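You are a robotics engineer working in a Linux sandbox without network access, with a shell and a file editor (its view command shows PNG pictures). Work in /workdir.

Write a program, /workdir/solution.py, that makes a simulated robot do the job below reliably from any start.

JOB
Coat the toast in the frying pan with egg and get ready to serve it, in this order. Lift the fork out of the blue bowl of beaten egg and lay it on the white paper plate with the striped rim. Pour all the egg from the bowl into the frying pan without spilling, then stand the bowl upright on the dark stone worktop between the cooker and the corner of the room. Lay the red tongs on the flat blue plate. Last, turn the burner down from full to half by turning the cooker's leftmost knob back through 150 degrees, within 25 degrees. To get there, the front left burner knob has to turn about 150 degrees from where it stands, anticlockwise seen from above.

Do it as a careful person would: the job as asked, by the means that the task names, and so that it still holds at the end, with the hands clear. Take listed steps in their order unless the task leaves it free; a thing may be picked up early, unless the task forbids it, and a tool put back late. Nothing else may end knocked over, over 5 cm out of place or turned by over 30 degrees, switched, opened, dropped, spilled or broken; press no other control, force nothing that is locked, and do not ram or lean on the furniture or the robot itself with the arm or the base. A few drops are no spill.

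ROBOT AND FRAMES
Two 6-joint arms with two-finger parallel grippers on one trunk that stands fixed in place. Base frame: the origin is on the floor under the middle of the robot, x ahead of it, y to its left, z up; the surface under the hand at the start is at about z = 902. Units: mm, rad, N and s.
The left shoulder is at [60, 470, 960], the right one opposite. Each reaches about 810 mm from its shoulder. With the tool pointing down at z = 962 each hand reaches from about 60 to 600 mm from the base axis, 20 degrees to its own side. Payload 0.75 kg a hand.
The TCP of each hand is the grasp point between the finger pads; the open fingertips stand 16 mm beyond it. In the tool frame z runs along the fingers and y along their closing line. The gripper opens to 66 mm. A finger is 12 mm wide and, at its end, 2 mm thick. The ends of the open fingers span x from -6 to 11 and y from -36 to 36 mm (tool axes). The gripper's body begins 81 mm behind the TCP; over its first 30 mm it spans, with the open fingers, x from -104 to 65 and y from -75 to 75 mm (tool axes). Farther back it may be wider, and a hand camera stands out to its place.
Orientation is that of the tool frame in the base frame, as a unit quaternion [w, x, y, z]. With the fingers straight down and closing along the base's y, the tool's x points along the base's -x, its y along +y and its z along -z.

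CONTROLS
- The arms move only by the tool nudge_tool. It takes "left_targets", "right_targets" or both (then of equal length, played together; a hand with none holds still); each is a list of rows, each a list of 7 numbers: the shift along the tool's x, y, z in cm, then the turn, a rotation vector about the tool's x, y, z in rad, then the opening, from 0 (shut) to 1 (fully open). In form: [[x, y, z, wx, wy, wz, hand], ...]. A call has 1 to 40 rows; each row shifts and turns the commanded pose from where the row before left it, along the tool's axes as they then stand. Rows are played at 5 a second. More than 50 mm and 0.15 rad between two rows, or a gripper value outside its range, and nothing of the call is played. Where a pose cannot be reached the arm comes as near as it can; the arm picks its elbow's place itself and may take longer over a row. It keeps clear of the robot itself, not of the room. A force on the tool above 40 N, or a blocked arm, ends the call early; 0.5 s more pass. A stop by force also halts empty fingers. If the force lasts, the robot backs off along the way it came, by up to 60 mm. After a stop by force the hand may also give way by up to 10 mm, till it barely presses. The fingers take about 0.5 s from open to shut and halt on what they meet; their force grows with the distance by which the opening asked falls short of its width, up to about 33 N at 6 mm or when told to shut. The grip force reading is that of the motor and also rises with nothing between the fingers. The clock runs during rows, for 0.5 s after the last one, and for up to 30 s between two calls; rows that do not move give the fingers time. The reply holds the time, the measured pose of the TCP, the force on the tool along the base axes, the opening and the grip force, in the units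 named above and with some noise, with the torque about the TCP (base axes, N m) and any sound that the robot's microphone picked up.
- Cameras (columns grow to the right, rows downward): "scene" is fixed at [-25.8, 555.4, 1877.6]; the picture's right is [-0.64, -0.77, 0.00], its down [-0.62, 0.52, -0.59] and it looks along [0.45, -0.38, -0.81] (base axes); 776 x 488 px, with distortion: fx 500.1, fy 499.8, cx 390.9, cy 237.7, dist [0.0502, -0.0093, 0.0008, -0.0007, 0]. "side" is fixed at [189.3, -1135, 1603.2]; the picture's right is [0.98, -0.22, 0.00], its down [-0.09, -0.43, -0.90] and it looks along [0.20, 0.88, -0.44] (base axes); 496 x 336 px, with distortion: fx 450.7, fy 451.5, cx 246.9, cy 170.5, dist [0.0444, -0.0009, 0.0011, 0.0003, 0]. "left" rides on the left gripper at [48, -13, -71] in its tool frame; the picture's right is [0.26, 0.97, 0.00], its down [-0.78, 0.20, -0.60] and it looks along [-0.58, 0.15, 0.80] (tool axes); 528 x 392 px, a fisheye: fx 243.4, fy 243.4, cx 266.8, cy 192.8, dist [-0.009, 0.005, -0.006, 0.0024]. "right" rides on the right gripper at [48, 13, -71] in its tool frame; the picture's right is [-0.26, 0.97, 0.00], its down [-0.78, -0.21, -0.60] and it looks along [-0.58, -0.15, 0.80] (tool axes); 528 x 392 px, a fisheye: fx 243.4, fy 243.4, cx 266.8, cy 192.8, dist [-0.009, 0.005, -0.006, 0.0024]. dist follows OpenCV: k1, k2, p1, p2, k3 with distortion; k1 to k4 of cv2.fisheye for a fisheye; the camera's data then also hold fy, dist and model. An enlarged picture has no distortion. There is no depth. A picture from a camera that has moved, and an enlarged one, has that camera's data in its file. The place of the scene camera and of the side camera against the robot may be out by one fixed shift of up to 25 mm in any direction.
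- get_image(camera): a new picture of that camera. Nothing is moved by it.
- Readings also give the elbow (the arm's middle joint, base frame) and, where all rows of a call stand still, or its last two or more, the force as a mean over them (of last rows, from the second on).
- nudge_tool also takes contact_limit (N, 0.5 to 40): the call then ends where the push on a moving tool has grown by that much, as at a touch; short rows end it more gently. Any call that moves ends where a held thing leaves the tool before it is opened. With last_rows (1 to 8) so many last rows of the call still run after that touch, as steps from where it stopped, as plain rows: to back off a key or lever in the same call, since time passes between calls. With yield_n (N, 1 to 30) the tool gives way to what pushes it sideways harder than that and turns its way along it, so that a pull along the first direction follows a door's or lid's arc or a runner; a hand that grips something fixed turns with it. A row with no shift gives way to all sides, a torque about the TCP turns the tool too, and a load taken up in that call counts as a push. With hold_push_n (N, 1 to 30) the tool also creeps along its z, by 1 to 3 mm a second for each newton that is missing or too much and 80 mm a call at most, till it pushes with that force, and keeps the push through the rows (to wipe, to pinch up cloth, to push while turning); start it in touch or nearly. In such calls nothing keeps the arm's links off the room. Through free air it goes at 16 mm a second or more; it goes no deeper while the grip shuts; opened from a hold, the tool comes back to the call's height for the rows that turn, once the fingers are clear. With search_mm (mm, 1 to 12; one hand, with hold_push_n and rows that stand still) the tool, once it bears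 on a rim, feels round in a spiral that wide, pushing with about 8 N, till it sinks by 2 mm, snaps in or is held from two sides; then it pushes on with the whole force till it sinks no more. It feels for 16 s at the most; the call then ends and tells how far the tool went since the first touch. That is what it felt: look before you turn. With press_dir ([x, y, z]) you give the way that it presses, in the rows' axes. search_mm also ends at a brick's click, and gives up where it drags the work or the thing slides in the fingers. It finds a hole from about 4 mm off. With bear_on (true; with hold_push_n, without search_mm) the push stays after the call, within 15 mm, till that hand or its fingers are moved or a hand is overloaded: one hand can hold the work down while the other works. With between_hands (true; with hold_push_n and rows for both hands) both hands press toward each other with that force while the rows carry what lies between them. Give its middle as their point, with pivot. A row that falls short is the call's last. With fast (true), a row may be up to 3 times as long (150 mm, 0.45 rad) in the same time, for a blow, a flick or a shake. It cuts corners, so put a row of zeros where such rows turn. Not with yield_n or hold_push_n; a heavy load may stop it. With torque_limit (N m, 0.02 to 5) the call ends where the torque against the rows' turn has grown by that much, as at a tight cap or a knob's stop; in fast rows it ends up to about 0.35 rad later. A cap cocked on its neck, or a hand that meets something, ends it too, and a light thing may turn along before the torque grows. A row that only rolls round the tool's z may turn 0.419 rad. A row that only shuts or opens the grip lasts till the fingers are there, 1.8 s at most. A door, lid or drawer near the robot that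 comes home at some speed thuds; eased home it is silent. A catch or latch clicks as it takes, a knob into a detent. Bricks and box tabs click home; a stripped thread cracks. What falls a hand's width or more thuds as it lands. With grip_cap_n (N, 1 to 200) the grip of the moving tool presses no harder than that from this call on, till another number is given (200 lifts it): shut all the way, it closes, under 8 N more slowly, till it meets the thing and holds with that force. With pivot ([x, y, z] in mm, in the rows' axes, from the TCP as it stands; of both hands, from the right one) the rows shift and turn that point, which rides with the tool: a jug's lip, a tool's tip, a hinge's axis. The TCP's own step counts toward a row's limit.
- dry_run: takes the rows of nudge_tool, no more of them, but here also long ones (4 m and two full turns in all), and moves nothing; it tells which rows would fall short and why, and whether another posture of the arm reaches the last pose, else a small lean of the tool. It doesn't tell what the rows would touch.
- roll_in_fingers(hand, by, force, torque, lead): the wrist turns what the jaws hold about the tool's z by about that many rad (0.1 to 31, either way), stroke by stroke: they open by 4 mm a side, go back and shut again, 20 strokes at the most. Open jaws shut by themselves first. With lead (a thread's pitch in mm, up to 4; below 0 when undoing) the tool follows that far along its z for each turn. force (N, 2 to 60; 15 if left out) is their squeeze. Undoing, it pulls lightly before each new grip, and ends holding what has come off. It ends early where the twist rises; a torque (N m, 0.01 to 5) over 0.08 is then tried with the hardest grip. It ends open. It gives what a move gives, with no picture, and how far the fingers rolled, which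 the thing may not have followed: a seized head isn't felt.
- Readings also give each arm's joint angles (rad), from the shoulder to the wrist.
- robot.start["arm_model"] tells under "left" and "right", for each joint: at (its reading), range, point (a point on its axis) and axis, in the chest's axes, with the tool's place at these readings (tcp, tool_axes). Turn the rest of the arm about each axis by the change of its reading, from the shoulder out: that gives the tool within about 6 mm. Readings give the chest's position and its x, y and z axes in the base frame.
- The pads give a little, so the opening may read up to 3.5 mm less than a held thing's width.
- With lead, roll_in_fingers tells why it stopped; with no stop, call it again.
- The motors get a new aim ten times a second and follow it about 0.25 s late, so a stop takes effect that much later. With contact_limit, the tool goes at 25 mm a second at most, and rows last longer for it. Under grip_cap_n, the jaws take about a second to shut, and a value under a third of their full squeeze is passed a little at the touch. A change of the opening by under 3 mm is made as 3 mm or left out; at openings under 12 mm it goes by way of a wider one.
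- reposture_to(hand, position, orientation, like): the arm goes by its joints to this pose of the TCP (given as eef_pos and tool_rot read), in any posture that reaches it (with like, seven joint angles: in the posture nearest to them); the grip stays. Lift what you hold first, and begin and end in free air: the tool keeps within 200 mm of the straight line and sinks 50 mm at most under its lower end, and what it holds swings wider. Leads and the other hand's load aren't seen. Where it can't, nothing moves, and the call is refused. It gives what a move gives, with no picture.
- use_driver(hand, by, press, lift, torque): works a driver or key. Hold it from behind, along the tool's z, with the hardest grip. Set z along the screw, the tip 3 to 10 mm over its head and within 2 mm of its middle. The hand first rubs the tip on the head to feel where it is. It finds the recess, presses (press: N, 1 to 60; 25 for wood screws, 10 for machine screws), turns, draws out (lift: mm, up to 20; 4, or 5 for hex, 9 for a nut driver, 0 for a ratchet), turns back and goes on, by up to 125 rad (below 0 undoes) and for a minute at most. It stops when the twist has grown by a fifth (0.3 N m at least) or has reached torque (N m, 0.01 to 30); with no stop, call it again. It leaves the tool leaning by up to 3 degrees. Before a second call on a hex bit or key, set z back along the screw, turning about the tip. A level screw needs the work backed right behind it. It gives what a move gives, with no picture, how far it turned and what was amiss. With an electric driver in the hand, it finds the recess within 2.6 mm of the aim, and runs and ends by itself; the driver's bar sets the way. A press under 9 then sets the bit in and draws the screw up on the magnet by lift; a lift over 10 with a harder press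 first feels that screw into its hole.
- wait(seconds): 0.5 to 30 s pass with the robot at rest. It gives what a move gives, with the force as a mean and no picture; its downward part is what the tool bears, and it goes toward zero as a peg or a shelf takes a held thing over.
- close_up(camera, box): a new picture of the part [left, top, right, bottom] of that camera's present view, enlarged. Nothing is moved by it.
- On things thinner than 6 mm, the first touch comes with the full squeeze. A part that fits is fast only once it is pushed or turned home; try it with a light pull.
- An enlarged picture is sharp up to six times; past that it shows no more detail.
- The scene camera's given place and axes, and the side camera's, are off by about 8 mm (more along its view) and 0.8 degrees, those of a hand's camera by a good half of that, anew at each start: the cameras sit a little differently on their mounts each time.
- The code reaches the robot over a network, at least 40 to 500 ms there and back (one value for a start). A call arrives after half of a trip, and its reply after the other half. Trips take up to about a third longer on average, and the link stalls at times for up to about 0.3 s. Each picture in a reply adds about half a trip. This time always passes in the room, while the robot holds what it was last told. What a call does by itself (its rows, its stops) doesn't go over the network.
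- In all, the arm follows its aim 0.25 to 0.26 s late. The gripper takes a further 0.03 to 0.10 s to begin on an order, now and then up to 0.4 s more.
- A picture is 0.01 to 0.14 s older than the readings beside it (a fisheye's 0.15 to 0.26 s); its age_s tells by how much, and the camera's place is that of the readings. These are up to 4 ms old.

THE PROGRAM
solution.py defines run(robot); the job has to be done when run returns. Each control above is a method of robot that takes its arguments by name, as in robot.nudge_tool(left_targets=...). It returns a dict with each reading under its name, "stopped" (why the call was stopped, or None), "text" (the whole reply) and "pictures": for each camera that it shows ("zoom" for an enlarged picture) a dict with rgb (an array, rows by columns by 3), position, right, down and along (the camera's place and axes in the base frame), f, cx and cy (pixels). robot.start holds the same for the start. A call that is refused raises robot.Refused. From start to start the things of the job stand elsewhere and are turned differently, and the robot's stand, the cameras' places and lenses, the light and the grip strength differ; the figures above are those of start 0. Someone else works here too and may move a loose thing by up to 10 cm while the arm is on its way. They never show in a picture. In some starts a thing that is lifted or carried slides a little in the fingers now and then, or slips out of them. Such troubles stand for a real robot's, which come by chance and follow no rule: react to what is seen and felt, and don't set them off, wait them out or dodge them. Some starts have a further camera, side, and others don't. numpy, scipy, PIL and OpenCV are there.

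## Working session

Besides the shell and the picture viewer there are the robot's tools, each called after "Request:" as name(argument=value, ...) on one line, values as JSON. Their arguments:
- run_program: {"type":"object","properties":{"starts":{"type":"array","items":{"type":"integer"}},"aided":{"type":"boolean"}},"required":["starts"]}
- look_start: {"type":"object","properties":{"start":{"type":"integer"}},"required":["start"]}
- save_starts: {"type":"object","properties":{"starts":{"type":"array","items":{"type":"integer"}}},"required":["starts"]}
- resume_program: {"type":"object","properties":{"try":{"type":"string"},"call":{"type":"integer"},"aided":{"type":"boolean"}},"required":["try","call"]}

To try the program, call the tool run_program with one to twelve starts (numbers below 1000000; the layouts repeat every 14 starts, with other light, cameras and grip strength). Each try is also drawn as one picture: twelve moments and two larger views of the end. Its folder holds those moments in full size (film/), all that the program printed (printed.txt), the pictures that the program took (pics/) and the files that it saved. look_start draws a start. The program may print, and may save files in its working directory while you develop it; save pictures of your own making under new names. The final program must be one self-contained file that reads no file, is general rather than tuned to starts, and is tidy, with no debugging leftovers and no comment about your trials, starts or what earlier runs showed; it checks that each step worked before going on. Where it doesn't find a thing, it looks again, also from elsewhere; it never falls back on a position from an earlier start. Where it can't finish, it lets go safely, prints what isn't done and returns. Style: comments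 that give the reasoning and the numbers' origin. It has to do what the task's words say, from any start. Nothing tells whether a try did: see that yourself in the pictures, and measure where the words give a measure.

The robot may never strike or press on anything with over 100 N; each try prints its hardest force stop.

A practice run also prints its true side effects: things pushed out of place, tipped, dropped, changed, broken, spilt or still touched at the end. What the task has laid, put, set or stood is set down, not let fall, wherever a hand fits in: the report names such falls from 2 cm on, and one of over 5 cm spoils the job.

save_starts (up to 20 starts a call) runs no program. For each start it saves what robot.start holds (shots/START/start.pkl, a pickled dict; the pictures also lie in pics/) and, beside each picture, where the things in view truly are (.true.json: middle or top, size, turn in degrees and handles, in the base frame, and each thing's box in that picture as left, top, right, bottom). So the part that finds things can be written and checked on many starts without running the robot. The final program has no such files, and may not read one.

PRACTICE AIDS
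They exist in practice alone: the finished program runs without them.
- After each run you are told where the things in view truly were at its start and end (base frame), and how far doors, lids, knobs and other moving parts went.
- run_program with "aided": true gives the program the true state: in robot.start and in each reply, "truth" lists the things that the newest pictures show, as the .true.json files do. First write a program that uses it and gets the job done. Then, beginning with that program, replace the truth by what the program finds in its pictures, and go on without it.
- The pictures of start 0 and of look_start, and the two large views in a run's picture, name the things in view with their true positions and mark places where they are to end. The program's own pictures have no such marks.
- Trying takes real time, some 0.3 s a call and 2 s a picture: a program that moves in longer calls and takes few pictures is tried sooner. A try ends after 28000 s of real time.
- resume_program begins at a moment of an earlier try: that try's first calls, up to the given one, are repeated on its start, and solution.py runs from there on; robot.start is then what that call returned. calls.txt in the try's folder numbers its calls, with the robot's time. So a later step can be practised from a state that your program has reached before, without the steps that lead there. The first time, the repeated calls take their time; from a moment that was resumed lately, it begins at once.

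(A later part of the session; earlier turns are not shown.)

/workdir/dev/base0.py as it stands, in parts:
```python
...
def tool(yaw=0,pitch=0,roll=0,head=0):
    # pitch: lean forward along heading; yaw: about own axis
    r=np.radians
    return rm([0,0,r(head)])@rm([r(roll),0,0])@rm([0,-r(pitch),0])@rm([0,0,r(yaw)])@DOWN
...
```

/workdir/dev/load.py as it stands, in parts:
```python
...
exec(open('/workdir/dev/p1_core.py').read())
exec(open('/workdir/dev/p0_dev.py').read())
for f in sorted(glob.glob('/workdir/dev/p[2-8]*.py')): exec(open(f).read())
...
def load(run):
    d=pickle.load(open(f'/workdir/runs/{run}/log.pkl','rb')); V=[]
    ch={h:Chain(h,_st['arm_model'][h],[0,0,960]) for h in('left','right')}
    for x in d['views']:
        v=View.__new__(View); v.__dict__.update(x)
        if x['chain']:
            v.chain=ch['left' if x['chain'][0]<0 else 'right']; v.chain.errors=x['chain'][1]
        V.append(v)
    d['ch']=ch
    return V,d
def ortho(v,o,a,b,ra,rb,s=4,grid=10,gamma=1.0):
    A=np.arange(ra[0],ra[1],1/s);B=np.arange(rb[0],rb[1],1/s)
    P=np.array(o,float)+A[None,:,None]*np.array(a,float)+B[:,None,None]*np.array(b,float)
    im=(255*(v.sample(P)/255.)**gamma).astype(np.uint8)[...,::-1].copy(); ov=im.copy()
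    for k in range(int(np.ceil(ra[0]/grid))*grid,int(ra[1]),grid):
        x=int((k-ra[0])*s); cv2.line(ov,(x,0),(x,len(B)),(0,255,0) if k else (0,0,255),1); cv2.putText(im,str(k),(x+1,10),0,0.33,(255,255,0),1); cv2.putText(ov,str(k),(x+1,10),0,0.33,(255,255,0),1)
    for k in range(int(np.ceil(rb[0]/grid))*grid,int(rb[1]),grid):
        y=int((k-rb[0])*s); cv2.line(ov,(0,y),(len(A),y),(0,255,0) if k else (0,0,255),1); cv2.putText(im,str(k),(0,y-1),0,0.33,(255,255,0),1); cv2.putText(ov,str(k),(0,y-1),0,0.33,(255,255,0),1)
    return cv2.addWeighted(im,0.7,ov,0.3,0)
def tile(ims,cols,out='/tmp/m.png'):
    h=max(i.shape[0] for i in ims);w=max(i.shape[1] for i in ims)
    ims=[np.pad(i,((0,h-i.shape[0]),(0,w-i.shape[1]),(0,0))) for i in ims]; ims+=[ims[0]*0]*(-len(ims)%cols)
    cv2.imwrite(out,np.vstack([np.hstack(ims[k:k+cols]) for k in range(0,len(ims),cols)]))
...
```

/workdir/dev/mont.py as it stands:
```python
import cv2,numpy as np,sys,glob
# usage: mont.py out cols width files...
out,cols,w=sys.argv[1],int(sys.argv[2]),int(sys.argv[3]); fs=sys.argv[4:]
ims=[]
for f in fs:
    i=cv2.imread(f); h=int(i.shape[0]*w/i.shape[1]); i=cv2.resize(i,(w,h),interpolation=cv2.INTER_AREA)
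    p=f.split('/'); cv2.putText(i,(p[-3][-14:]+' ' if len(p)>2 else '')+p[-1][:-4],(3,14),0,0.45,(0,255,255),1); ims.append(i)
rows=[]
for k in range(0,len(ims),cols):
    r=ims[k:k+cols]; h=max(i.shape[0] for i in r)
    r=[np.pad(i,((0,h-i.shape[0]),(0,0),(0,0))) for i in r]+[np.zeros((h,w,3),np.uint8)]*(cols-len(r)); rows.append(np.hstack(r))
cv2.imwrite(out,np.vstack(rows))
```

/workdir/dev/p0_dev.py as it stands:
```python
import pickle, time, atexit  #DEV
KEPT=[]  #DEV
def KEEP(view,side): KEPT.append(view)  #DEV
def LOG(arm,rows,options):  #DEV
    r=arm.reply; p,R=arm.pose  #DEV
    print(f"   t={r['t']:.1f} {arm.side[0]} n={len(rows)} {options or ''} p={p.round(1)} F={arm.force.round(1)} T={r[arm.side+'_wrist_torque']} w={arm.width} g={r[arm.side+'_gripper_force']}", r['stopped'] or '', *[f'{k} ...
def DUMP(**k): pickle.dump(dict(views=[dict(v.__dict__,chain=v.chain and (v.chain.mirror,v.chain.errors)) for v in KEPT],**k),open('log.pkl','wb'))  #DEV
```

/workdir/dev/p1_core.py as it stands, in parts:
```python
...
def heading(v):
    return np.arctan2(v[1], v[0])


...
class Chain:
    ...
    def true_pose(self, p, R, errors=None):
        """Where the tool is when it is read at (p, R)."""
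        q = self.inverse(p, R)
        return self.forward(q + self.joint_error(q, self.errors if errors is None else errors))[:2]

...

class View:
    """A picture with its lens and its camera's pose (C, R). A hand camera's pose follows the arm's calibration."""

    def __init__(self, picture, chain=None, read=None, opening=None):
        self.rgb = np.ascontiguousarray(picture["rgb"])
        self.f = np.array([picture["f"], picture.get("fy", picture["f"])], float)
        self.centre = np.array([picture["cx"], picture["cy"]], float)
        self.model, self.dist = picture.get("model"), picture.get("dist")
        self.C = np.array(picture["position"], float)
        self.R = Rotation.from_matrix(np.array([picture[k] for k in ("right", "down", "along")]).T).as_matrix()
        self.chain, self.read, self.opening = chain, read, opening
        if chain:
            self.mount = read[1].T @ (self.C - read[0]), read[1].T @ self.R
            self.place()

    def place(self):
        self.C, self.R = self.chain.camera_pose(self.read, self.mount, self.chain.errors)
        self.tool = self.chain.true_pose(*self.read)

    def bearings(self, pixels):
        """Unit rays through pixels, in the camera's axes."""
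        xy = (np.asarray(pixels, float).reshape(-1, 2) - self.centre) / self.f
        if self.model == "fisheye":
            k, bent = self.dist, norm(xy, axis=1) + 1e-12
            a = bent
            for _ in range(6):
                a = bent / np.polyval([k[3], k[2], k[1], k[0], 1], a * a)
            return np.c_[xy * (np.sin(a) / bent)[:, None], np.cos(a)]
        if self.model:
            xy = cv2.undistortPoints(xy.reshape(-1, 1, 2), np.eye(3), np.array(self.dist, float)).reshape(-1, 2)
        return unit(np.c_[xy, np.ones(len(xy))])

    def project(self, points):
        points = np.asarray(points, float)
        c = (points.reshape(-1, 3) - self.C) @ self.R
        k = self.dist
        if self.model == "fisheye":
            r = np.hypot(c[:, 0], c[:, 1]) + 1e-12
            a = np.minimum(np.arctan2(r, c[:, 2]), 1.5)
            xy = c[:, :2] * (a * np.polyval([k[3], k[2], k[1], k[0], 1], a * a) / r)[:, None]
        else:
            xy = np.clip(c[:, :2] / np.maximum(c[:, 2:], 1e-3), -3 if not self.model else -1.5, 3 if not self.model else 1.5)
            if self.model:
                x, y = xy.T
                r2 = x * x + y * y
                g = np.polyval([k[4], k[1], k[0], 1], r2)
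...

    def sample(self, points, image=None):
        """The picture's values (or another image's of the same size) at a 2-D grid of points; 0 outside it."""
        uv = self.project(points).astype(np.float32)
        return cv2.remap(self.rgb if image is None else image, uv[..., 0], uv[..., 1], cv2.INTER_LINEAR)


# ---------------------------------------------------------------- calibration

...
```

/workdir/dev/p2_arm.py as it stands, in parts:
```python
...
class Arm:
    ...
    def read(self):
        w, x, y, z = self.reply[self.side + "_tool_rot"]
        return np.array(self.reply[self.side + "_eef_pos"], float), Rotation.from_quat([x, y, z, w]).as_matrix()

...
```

View /workdir/start0/pics/000_scene.png

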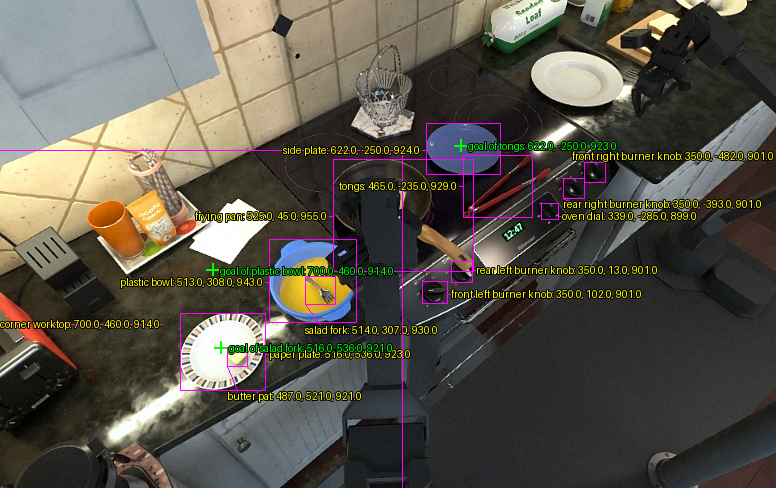

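```bash
cd /workdir; ls runs/004_start3/pics | head -100 | tr '\n' ' '; ls runs/005_start3/pics | tr '\n' ' '; cat dev/load0.py; cat dev/poses.py; python3 dev/mont.py /tmp/m.png 3 528 $(ls runs/004_start3/pics/*left.png | awk 'NR%3==1' | head -9)
```

```text
000_left.json 000_left.png 000_right.json 000_right.png 000_scene.json 000_scene.png 000_side.json 000_side.png 002_left.json 002_left.png 004_left.json 004_left.png 007_left.json 007_left.png 009_left.json 009_left.png 011_left.json 011_left.png 014_left.json 014_left.png 016_left.json 016_left.png 018_left.json 018_left.png 021_left.json 021_left.png 023_left.json 023_left.png 026_left.json 026_left.png 028_left.json 028_left.png 030_left.json 030_left.png 033_left.json 033_left.png 035_left.json 035_left.png 038_left.json 038_left.png 040_left.json 040_left.png 043_left.json 043_left.png 045_left.json 045_left.png 048_left.json 048_left.png 050_left.json 050_left.png 052_left.json 052_left.png 055_left.json 055_left.png 057_left.json 057_left.png 060_left.json 060_left.png 062_left.json 062_left.png 065_left.json 065_left.png 067_left.json 067_left.png 069_right.json 069_right.png 072_right.json 072_right.png 074_right.json 074_right.png 077_right.json 077_right.png 079_right.json 079_right.png 082_right.json 082_right.png 084_right.json 084_right.png 087_right.json 087_right.png 089_right.json 089_right.png 092_right.json 092_right.png 000_left.json 000_left.png 000_right.json 000_right.png 000_scene.json 000_scene.png 000_side.json 000_side.png 002_left.json 002_left.png 003_zoom.json 003_zoom.png 006_left.json 006_left.png 007_zoom.json 007_zoom.png 009_left.json 009_left.png 010_zoom.json 010_zoom.png 011_zoom.json 011_zoom.png 013_left.json 013_left.png 016_left.json 016_left.png 017_zoom.json 017_zoom.png 019_left.json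 019_left.png 022_left.json 022_left.png 024_left.json 024_left.png 025_zoom.json 025_zoom.png 027_left.json 027_left.png 028_zoom.json 028_zoom.png 031_left.json 031_left.png 033_left.json 033_left.png 034_zoom.json 034_zoom.png 037_left.json 037_left.png 039_right.json 039_right.png 040_zoom.json 040_zoom.png 042_right.json 042_right.png 043_zoom.json 043_zoom.png 046_right.json 046_right.png 047_zoom.json 047_zoom.png 052_left.json 052_left.png 053_zoom.json 053_zoom.png 057_left.json 057_left.png 058_zoom.json 058_zoom.png 061_left.json 061_left.png 062_zoom.json 062_zoom.png 066_left.json 066_left.png 067_zoom.json 067_zoom.png import pickle,sys,time
exec(open('/workdir/dev/p1_core.py').read())
np.set_printoptions(precision=2,suppress=True,linewidth=200)
def qR(q): return Rotation.from_quat([q[1],q[2],q[3],q[0]]).as_matrix()
def load(run):
    st=pickle.load(open('/workdir/shots/1/start.pkl','rb'))
    log=pickle.load(open(f'/workdir/runs/{run}/log.pkl','rb'))
    ch={h:Chain(h,st['arm_model'][h],[0,0,960]) for h in('left','right')}
    V=[View(im['pictures'][h],ch[h],(np.array(r[h+'_eef_pos']),qR(r[h+'_tool_rot'])),r[h+'_width']) for h,r,im in log]
    tr={}
    for h,r,im in log:
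        for t in im.get('truth',[]): tr[t['name']]=t
    return ch,V,tr
LP=[((460,266,1100),(0,0,0,0))]
LP+=[((565,266,1040),(0,0,0,0)),2,5]
LP+=[((540,266,1040),(0,0,0,0)),2,5]
LP+=[((555,266,1040),(0,0,0,0)),2]
LP+=[((520,266,1040),(0,0,0,0)),2]
LP+=[((540,266,1040),(0,0,0,0)),2]
LP+=[((500,266,1040),(0,0,0,0)),2]
LP+=[((530,266,1040),(0,0,0,0)),2]
LP+=[((460,266,1040),(0,0,0,0)),2]
```

View /tmp/m.png

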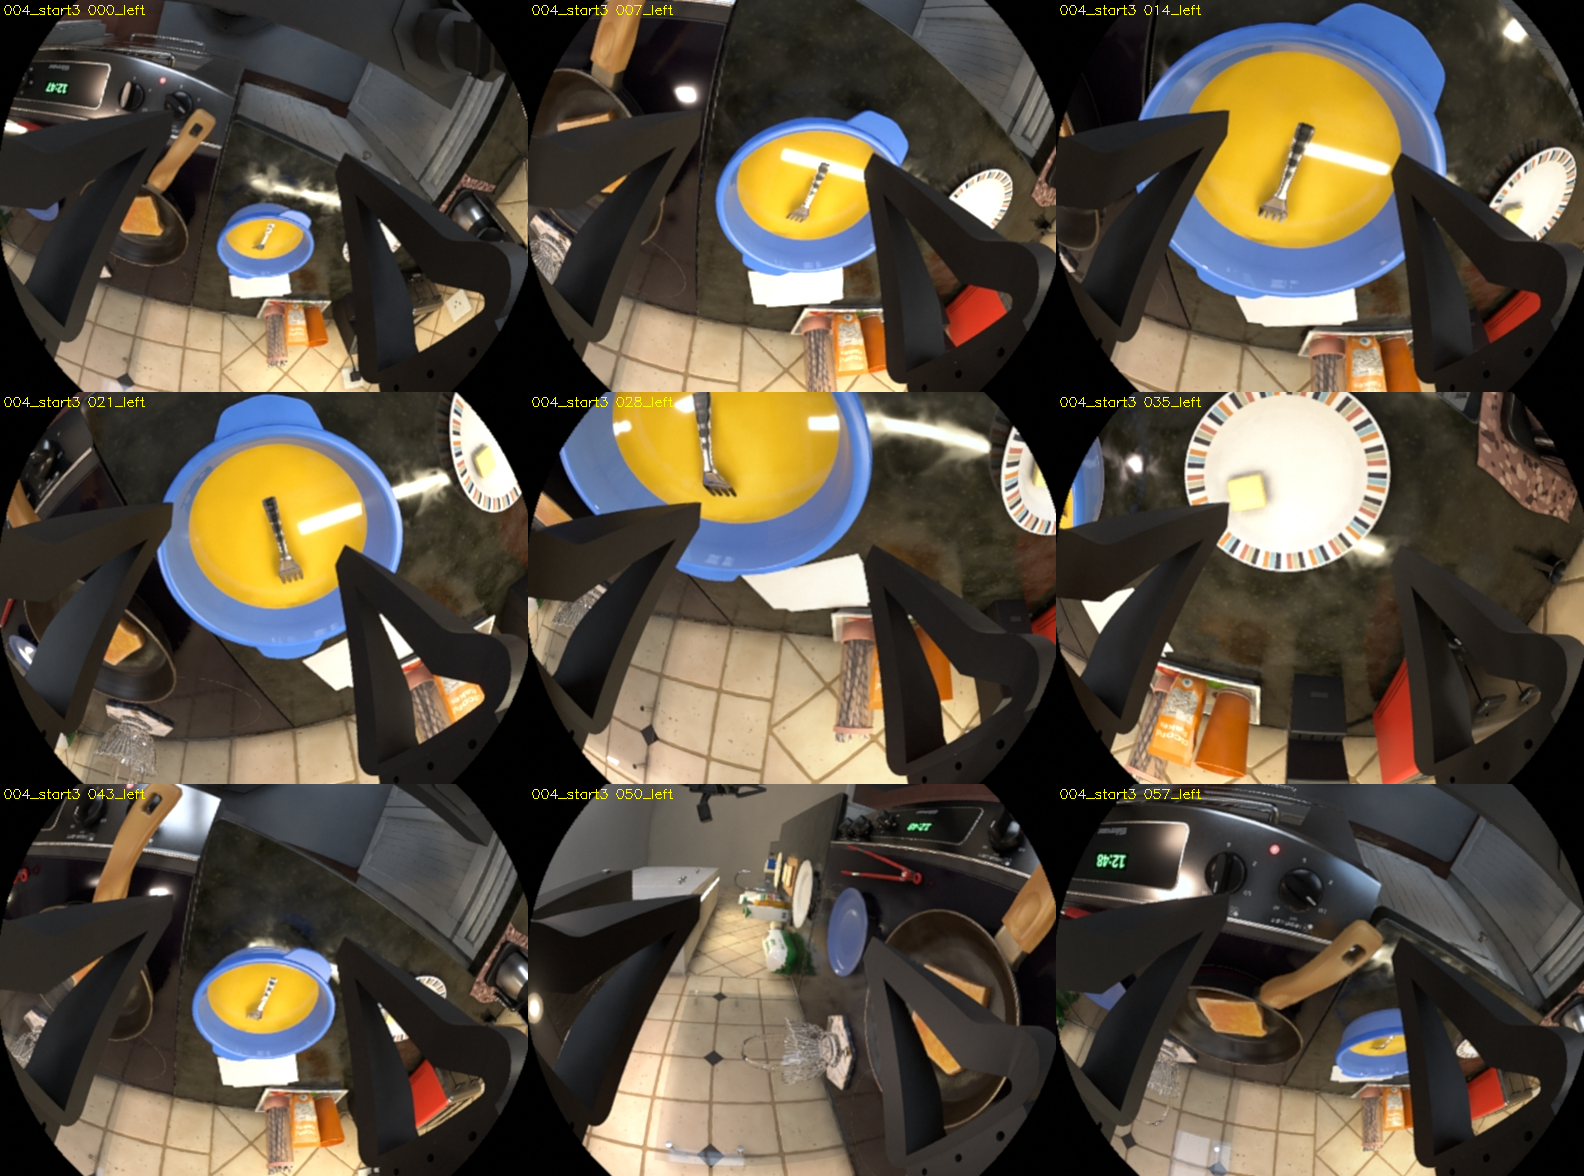

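```bash
cd /workdir; python3 dev/mont.py /tmp/m.png 6 330 $(for s in 0 1 2 3 4 5 6 7 8 9 10 11 12 13 15 16 17 18 28 29 42 100 101 1000 1001 1002 5003 77777 123456 234567; do echo shots/$s/pics/000_left.png; done)
```

```text
(no output)
```

View /tmp/m.png

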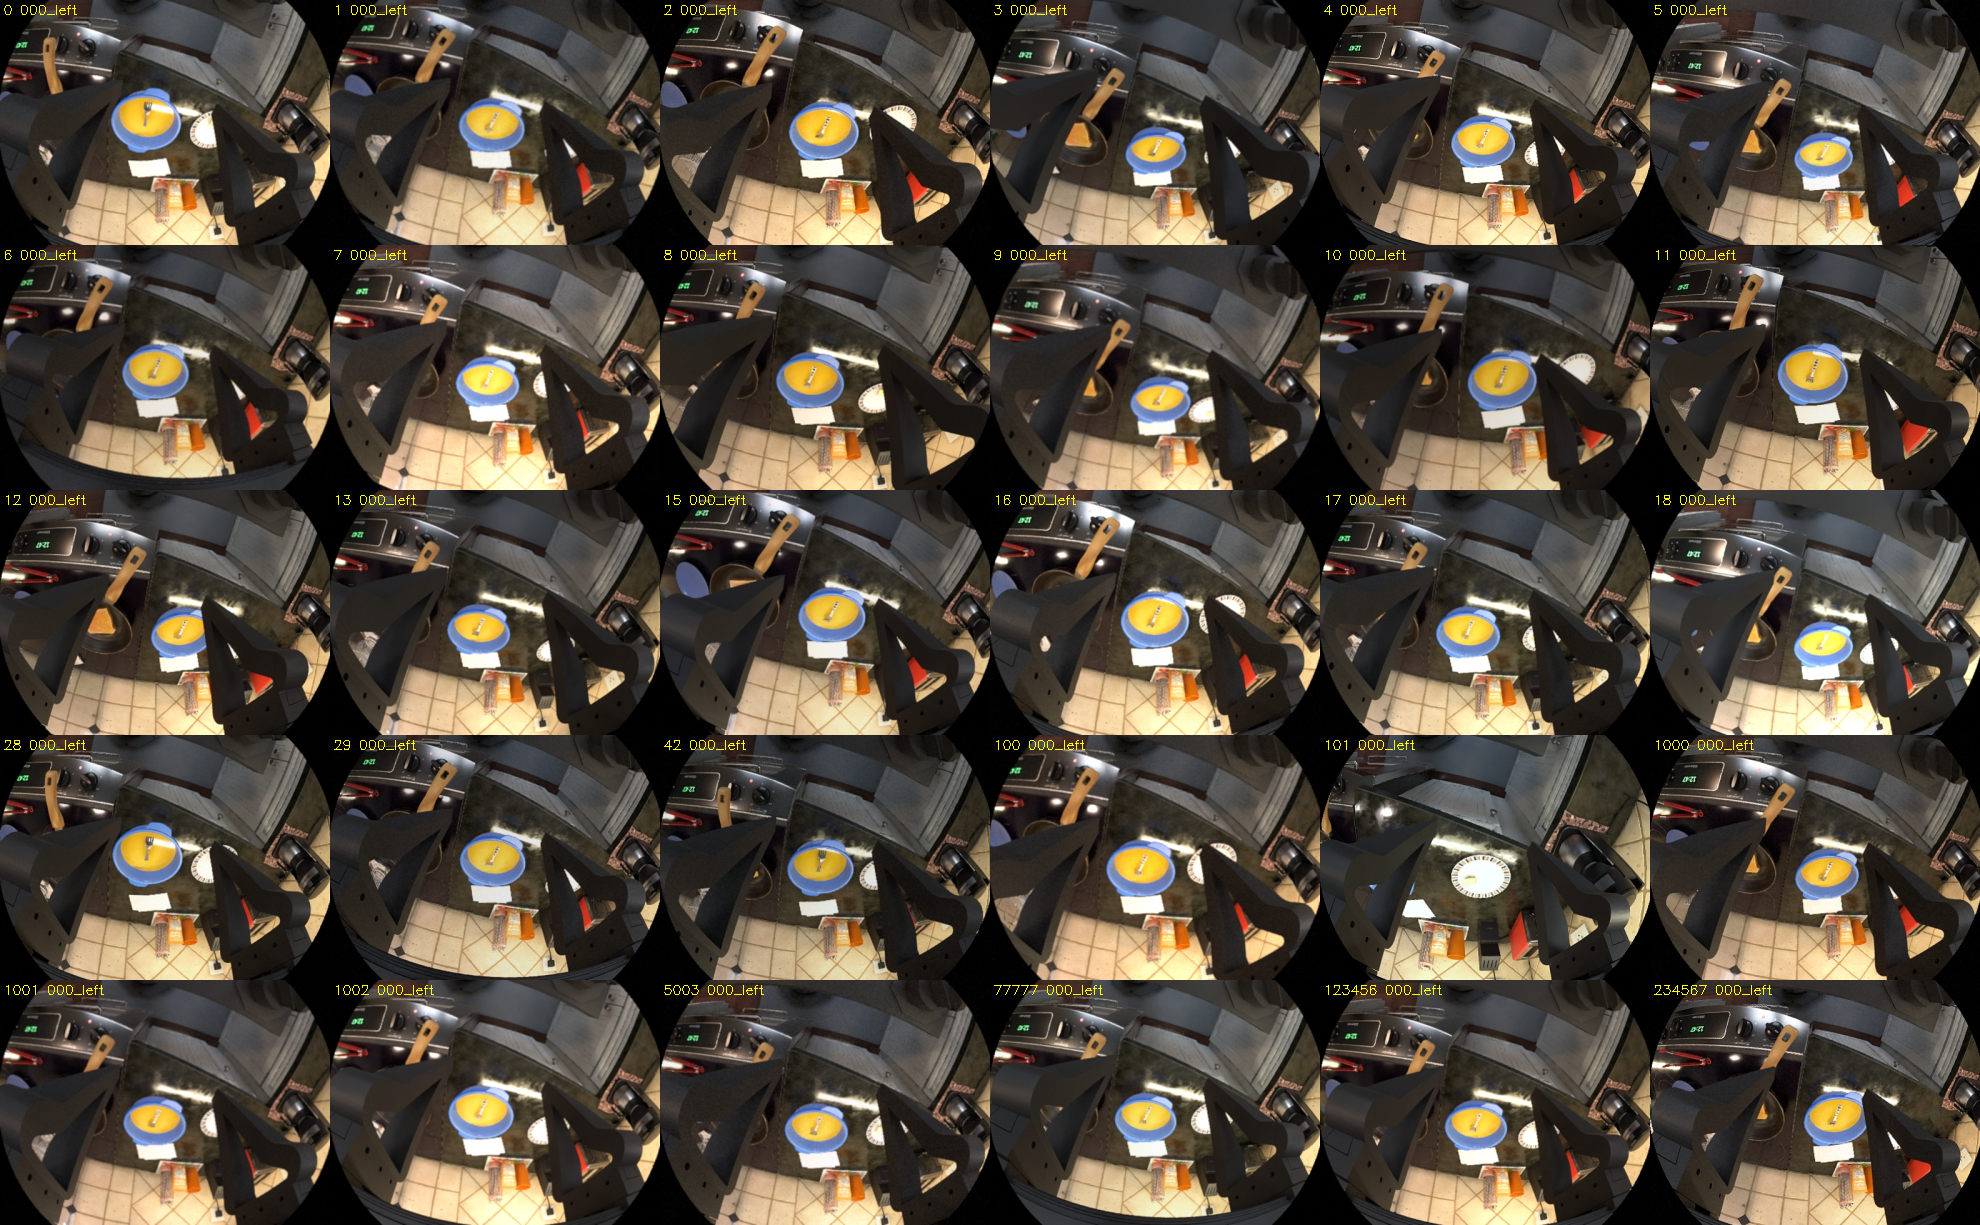

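```bash
cd /workdir; cat > /tmp/a.py <<'E'
import cv2,numpy as np,os,json
ims=[]
for s in sorted(map(int,os.listdir('shots'))):
    im=cv2.imread(f'shots/{s}/pics/000_left.png'); t=[t for t in json.load(open(f'shots/{s}/pics/000_left.true.json'))['things'] if t['name']=='salad fork']
    if not t or 'box' not in t[0]: continue
    b=t[0]['box'];c=((b[0]+b[2])//2,(b[1]+b[3])//2)
    i=cv2.resize(cv2.getRectSubPix(im,(100,90),c),None,fx=2.4,fy=2.4,interpolation=cv2.INTER_CUBIC); cv2.putText(i,str(s),(2,14),0,0.5,(255,255,255),1); ims.append(i)
ims+=[ims[0]*0]*(-len(ims)%8)
cv2.imwrite('/tmp/m.png',np.vstack([np.hstack(ims[k:k+8]) for k in range(0,len(ims),8)]))
E
python3 /tmp/a.py; python3 dev/mont.py /tmp/m2.png 4 480 runs/005_start3/pics/0{03,07,10,11,17,25,28,34,40,43,47,53}_zoom.png
```

```text
(no output)
```

View /tmp/m.png

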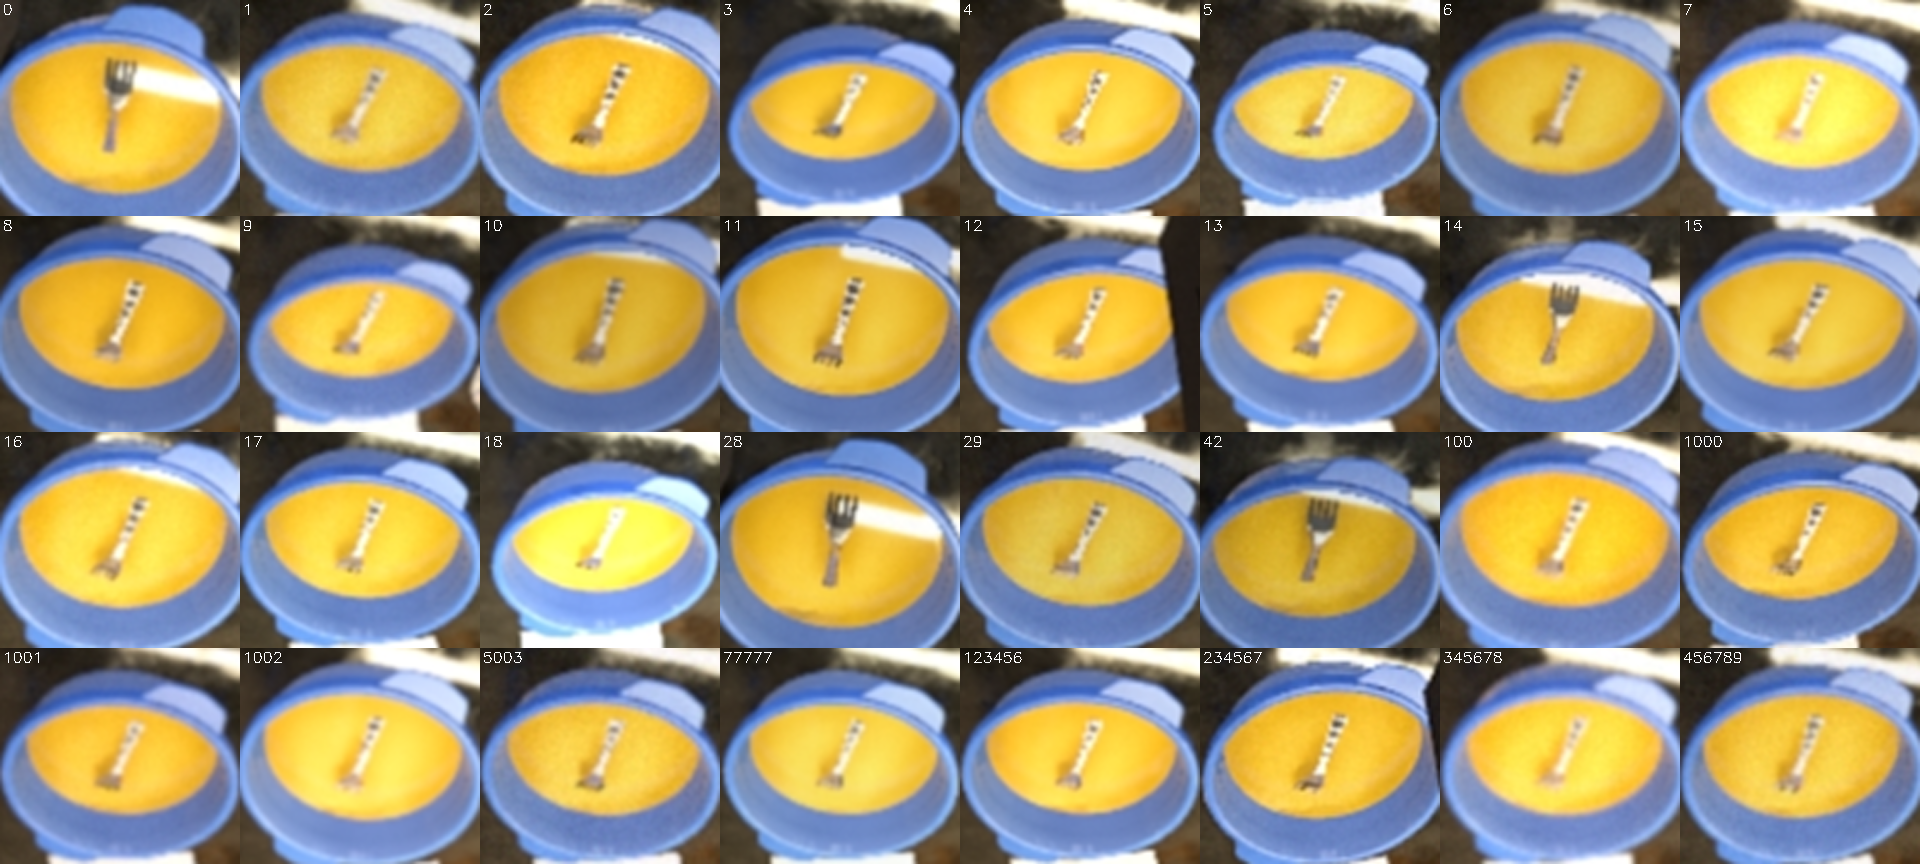

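View /tmp/m2.png

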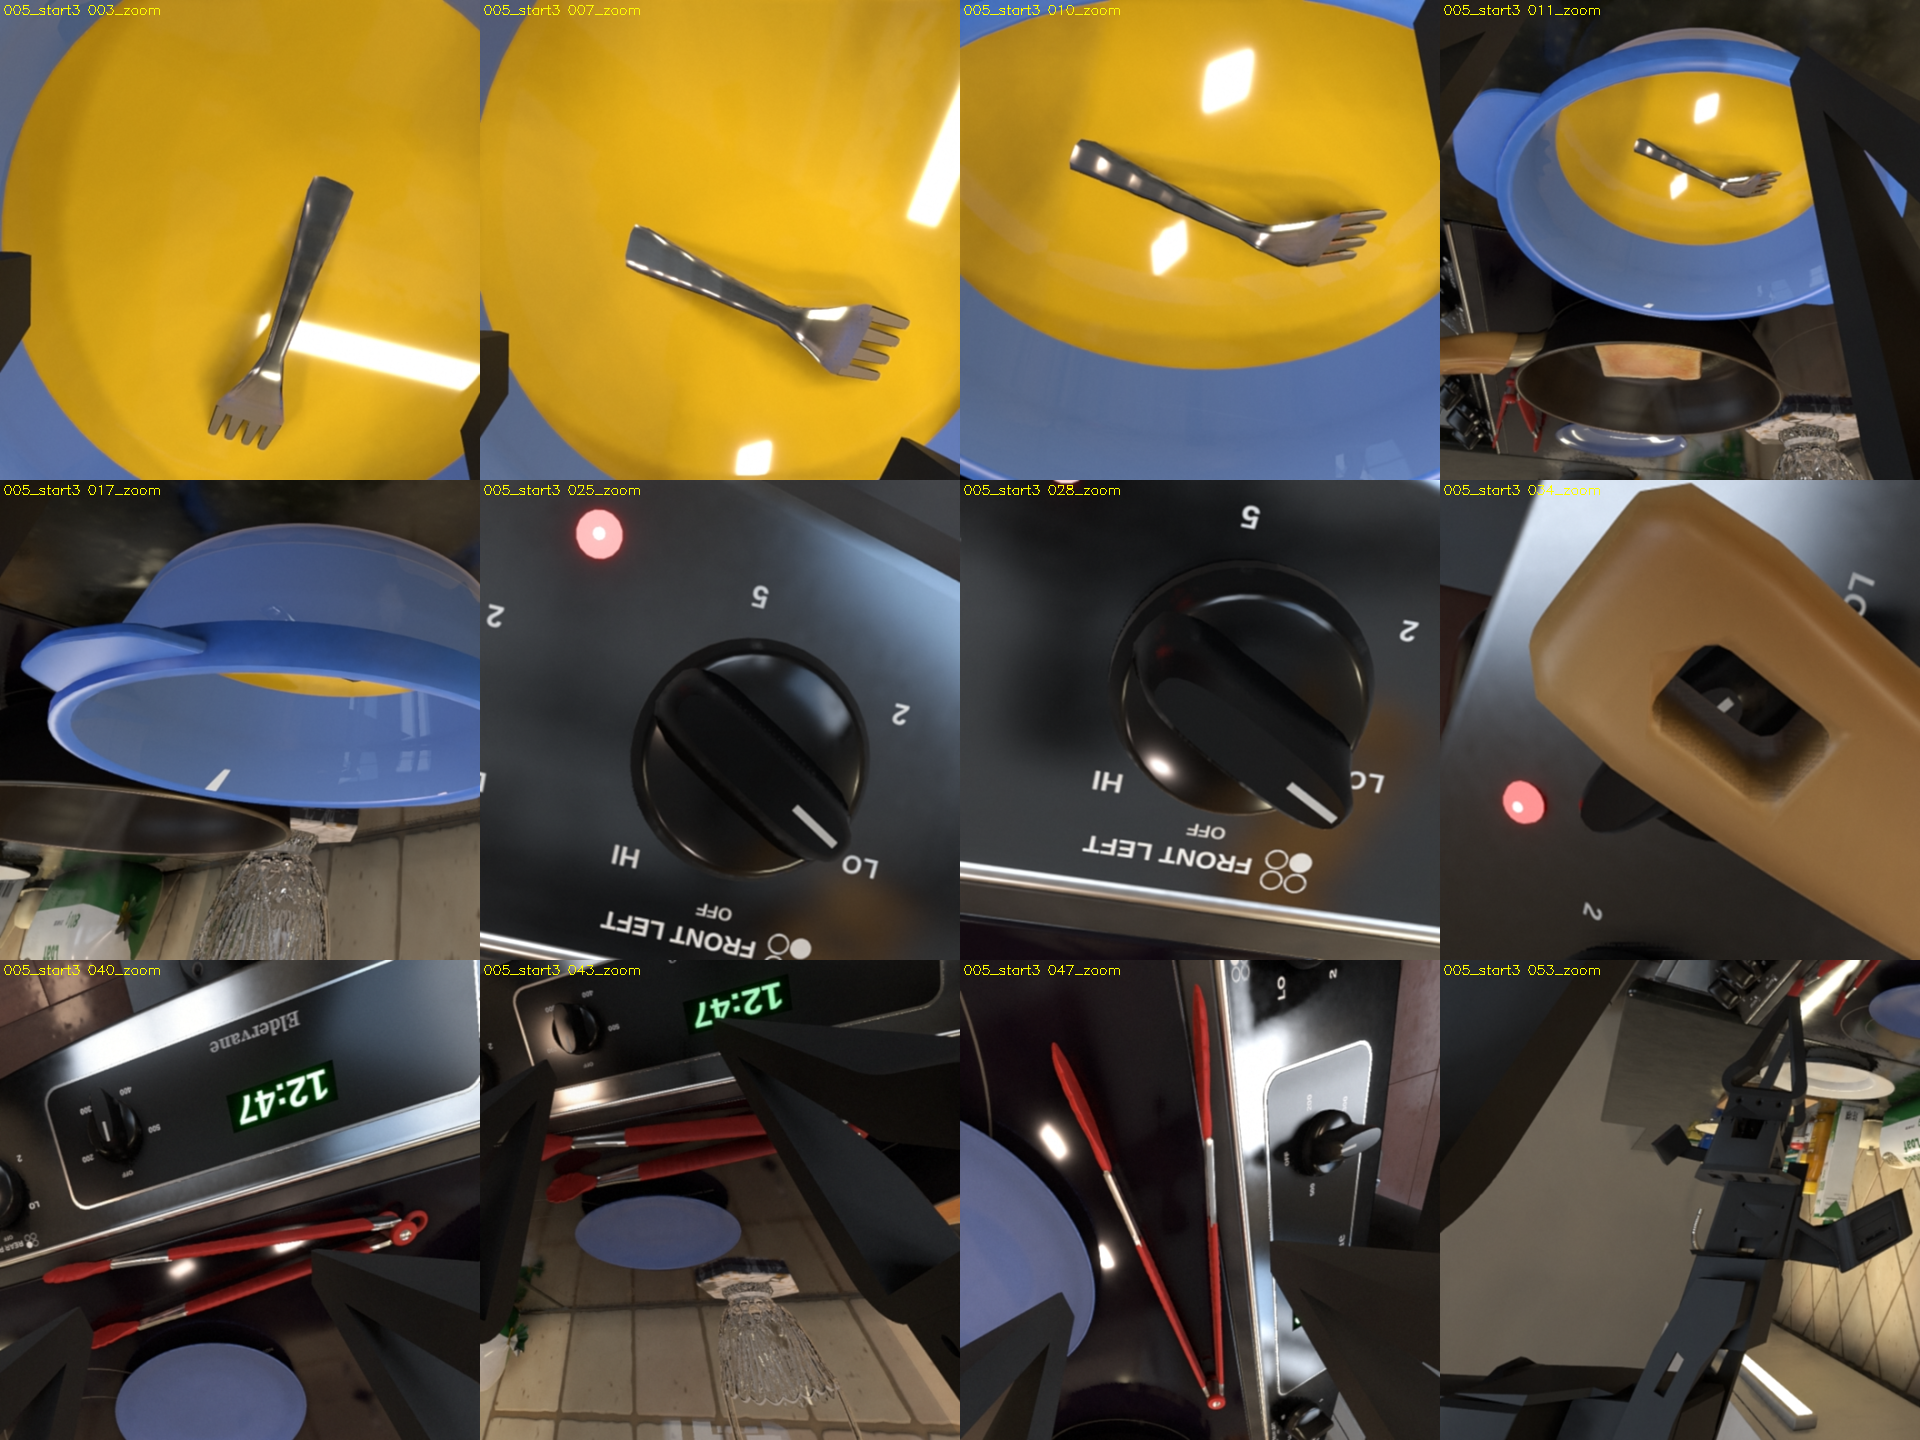

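```bash
cd /workdir; cat > /tmp/a.py <<'E'
exec(open('/workdir/dev/load0.py').read())
src=open('/workdir/dev/load.py').read(); exec(src[src.index('def ortho'):])
for run in ['004_start3','004_start1','004_start14']:
    ch,V,tr=load(run); c=pickle.load(open(f'/workdir/runs/{run}/cal.pkl','rb')); print(type(c), c if not isinstance(c,(list,tuple)) else len(c))
ch,V,tr=load('004_start3')
for i,v in enumerate(V):
    z=v.read[1][:,2]; print(i,v.chain.mirror,v.read[0].round(),z.round(2),np.degrees(heading(-v.read[1][:,0])).round())
print(tr.keys())
E
python3 /tmp/a.py
```

```text
<class 'dict'> {'left': array([-0.01, -0.  , -0.02, -0.02,  0.03,  0.04, -8.13,  6.68,  6.22,  0.  ,  0.  , -0.  ]), 'right': array([ 0.01, -0.01, -0.01,  0.02, -0.07, -0.07, -0.97, -3.13,  1.63, -0.  ,  0.  , -0.  ])}
<class 'dict'> {'left': array([ 0.02,  0.01, -0.02, -0.05, -0.08,  0.04, -0.  ,  0.44, -2.63,  0.  ,  0.  , -0.  ]), 'right': array([ 0.01, -0.  , -0.01, -0.01, -0.01, -0.05,  1.52,  0.43, -3.05, -0.01, -0.  , -0.  ])}
<class 'dict'> {'left': array([-0.  ,  0.  , -0.02, -0.05,  0.02,  0.01,  2.75, -1.37, -8.96, -0.01, -0.  , -0.  ]), 'right': array([ 0.  ,  0.  , -0.01,  0.01, -0.01,  0.01, -0.81,  2.87,  1.27,  0.  , -0.  , -0.  ])}
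0 -1.0 [ 400.  282. 1154.] [ 0.   -0.01 -1.  ] 0.0
1 -1.0 [ 458.  267. 1100.] [-0.01 -0.   -1.  ] 0.0
2 -1.0 [ 460.  203. 1081.] [ 0.   -0.01 -1.  ] 0.0
3 -1.0 [ 485.  340. 1088.] [-0.02 -0.   -1.  ] 0.0
4 -1.0 [ 483.  341. 1029.] [-0.03 -0.   -1.  ] 0.0
5 -1.0 [ 514.  267. 1009.] [-0.   -0.01 -1.  ] 0.0
6 -1.0 [ 516.  267. 1060.] [ 0.   -0.01 -1.  ] -0.0
7 -1.0 [ 516.  266. 1059.] [-0.01 -0.   -1.  ] 40.0
8 -1.0 [ 515.  266. 1059.] [-0.01 -0.01 -1.  ] -40.0
9 -1.0 [ 516.  266. 1058.] [-0.01 -0.   -1.  ] -90.0
10 -1.0 [ 516.  266. 1058.] [-0.01 -0.01 -1.  ] -0.0
11 -1.0 [ 562.  329. 1026.] [ 0.44 -0.17 -0.88] -20.0
12 -1.0 [ 481.  331. 1049.] [ 0.65 -0.24 -0.72] -19.0
13 -1.0 [ 498.  448. 1097.] [-0.   -0.02 -1.  ] -0.0
14 -1.0 [ 538.  568. 1047.] [-0.01 -0.02 -1.  ] -0.0
15 -1.0 [541. 569. 988.] [-0.02 -0.02 -1.  ] 60.0
16 -1.0 [ 405.  503. 1070.] [-0.28 -0.02 -0.96] -0.0
17 -1.0 [ 382.  199. 1129.] [-0.   -0.01 -1.  ] -0.0
18 -1.0 [ 499.   62. 1099.] [ 0.43 -0.36 -0.83] -40.0
19 -1.0 [ 497.   77. 1103.] [ 0.09 -0.76 -0.64] -16.0
20 -1.0 [ 492.   80. 1153.] [-0.08 -0.99 -0.14] -5.0
21 -1.0 [ 496.   80. 1097.] [ 0.08 -0.76 -0.64] -16.0
22 -1.0 [ 401.  101. 1129.] [ 0.31 -0.12 -0.94] -20.0
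23 -1.0 [ 272.   50. 1083.] [ 0.18 -0.01 -0.98] -0.0
24 -1.0 [ 261.   37. 1049.] [ 0.42  0.02 -0.91] -1.0
25 -1.0 [ 262.   38. 1049.] [ 0.42  0.02 -0.91] -62.0
26 -1.0 [ 304.  197. 1140.] [-0.01  0.02 -1.  ] -0.0
27 -1.0 [ 399.  282. 1149.] [ 0.   -0.01 -1.  ] 0.0
28 1.0 [ 349. -330. 1130.] [-0. -0. -1.] -0.0
29 1.0 [ 421. -280. 1100.] [-0.01 -0.01 -1.  ] 0.0
30 1.0 [ 422. -280. 1097.] [ 0.   -0.01 -1.  ] -45.0
31 1.0 [ 422. -280. 1097.] [ 0.   -0.01 -1.  ] -90.0
32 1.0 [ 421. -279. 1000.] [ 0.   -0.01 -1.  ] -90.0
33 1.0 [ 421. -280.  999.] [ 0.   -0.01 -1.  ] -0.0
34 1.0 [ 420. -280.  998.] [-0.   -0.01 -1.  ] 90.0
35 1.0 [ 538. -280. 1040.] [ 0.17 -0.   -0.99] 90.0
36 1.0 [ 540. -280. 1039.] [ 0.17 -0.01 -0.99] 0.0
37 1.0 [ 354. -329. 1122.] [-0.01 -0.01 -1.  ] -0.0
dict_keys(['salad fork', 'paper plate', 'plastic bowl', 'frying pan', 'corner worktop', 'tongs', 'side plate', 'front left burner knob', 'rear right burner knob', 'front right burner knob', 'oven dial', 'butter pat', 'coffee maker switch', 'rear left burner knob', 'buttered toast', 'paper napkin', 'coconut pouch', 'paper straw', 'coffee maker lid', 'steel carafe', 'right browning dial', 'right toaster lever', 'right cancel button', 'left cancel button', 'coffee maker', 'crystal basket', 'marbled trivet'])
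```

```bash
cd /workdir; python3 - <<'E'
s=open('dev/p1_core.py').read()
s=s.replace('''        self.tool = self.chain.true_pose(*self.read)
''','''        self.tool = self.chain.true_pose(*self.read)
        self.layers = {}

    def layer(self, name):
        """One of the COLOURS as an image, with NaN where the fingers or the lens's black corners hide the room."""
        if name not in self.layers:
            image = COLOURS[name](*self.rgb.astype(np.float32).transpose(2, 0, 1))
            self.layers[name] = np.where(self.hidden(), np.float32("nan"), image)
        return self.layers[name]

    def hidden(self):
        if "hidden" not in self.layers:
            mask = np.zeros(self.rgb.shape[:2], np.uint8)
            if self.model == "fisheye":
                rows, columns = np.indices(mask.shape)
                mask[np.hypot(columns - self.centre[0], rows - self.centre[1]) > 1.08 * self.f[0]] = 1
            for side in (-1, 1) if self.chain else ():
                corners = FINGER + [0, self.opening / 2, 0]
                corners = self.tool[0] + (corners * [1, side, 1]) @ self.tool[1].T
                # Straight edges bend in a fisheye, so the finger is filled in as many thin slices.
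                steps = np.linspace(0, len(corners) - 1, 25)
                slices = [corners[int(s)] + s % 1 * (corners[int(np.ceil(s))] - corners[int(s)]) for s in steps]
                for pair in zip(slices, slices[1:]):
                    pixels = np.clip(self.project(np.vstack(pair)), -3000, 3000).astype(np.int32)
                    cv2.fillConvexPoly(mask, cv2.convexHull(pixels), 1)
            self.layers["hidden"] = mask > 0
        return self.layers["hidden"]
''')
s=s.replace('''        self.chain, self.read, self.opening = chain, read, opening
''','''        self.chain, self.read, self.opening = chain, read, opening
        self.layers = {}
''')
a=s.index('    def sample(self'); b=s.index('# ---------------------------------------------------------------- calibration')
s=s[:a]+'''    def sample(self, points, name=None):
        """A layer's values at a 2-D grid of points, NaN where they aren't seen."""
        uv = self.project(points).astype(np.float32)
        if name is None: return cv2.remap(self.rgb, uv[..., 0], uv[..., 1], cv2.INTER_LINEAR)  #DEV
        return cv2.remap(self.layer(name), uv[..., 0], uv[..., 1], cv2.INTER_LINEAR, borderValue=float("nan"))


'''+s[b:]
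s=s.replace('''class View:
''','''# Shares of a colour in the whole brightness, so that they hold in any light; the 40 tames the grain in the dark.
COLOURS = {
    "blue": lambda r, g, b: (b - r) / (r + g + b + 40),
    "yellow": lambda r, g, b: (np.minimum(r, g) - b) / (r + g + b + 40),
    "brown": lambda r, g, b: (r - b) / (r + g + b + 100),
    "red": lambda r, g, b: (r - np.maximum(g, b)) / (r + g + b + 40),
    "white": lambda r, g, b: np.minimum(np.minimum(r, g), b) / 255,
    "light": lambda r, g, b: (r + g + b) / 765,
    "b-r": lambda r, g, b: (b - r) / 255,
}

# One finger as four cross-sections (tool axes, y from its inner face), measured in pictures, plus 2 mm all round.
FINGER = np.array([[[x, y, z] for x in xs for y in ys] for z, xs, ys in [
    (18, (-7, 11), (-2, 5)), (0, (-12, 17), (-2, 12)), (-45, (-27, 34), (1, 29)), (-78, (-22, 32), (4, 34))]], float)


class View:
''')
open('dev/p1_core.py','w').write(s)
s=open('dev/load0.py').read()
s+='''
def loadc(run):
    ch,V,tr=load(run); c=pickle.load(open(f'/workdir/runs/{run}/cal.pkl','rb'))
    for h in ch: ch[h].errors=c[h]
    for v in V: v.place()
    return ch,V,tr
src=open('/workdir/dev/load.py').read(); exec(src[src.index('def ortho'):])
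import glob
for f in sorted(glob.glob('/workdir/dev/p[2-8]*.py')): exec(open(f).read())
'''
open('dev/load0.py','w').write(s)
s=open('dev/load.py').read()
s=s.replace("v.__dict__.update(x)","v.__dict__.update(x); v.layers={}")
open('dev/load.py','w').write(s)
s=open('dev/p0_dev.py').read()
s=s.replace("dict(v.__dict__,chain","dict(v.__dict__,layers={},chain")
open('dev/p0_dev.py','w').write(s)
E
cat > /tmp/a.py <<'E'
exec(open('/workdir/dev/load0.py').read())
ims=[]
for run in ['004_start3','004_start1','004_start14']:
    ch,V,tr=loadc(run)
    for i in (5,20,36):
        v=V[i]; im=v.rgb[...,::-1].copy(); im=(255*(im/255)**0.6).astype(np.uint8); c,_=cv2.findContours(v.hidden().astype(np.uint8),cv2.RETR_LIST,cv2.CHAIN_APPROX_NONE); cv2.drawContours(im,c,-1,(0,255,0),1); ims.append(im)
tile(ims,3)
E
python3 /tmp/a.py
```

```text
(no output)
```

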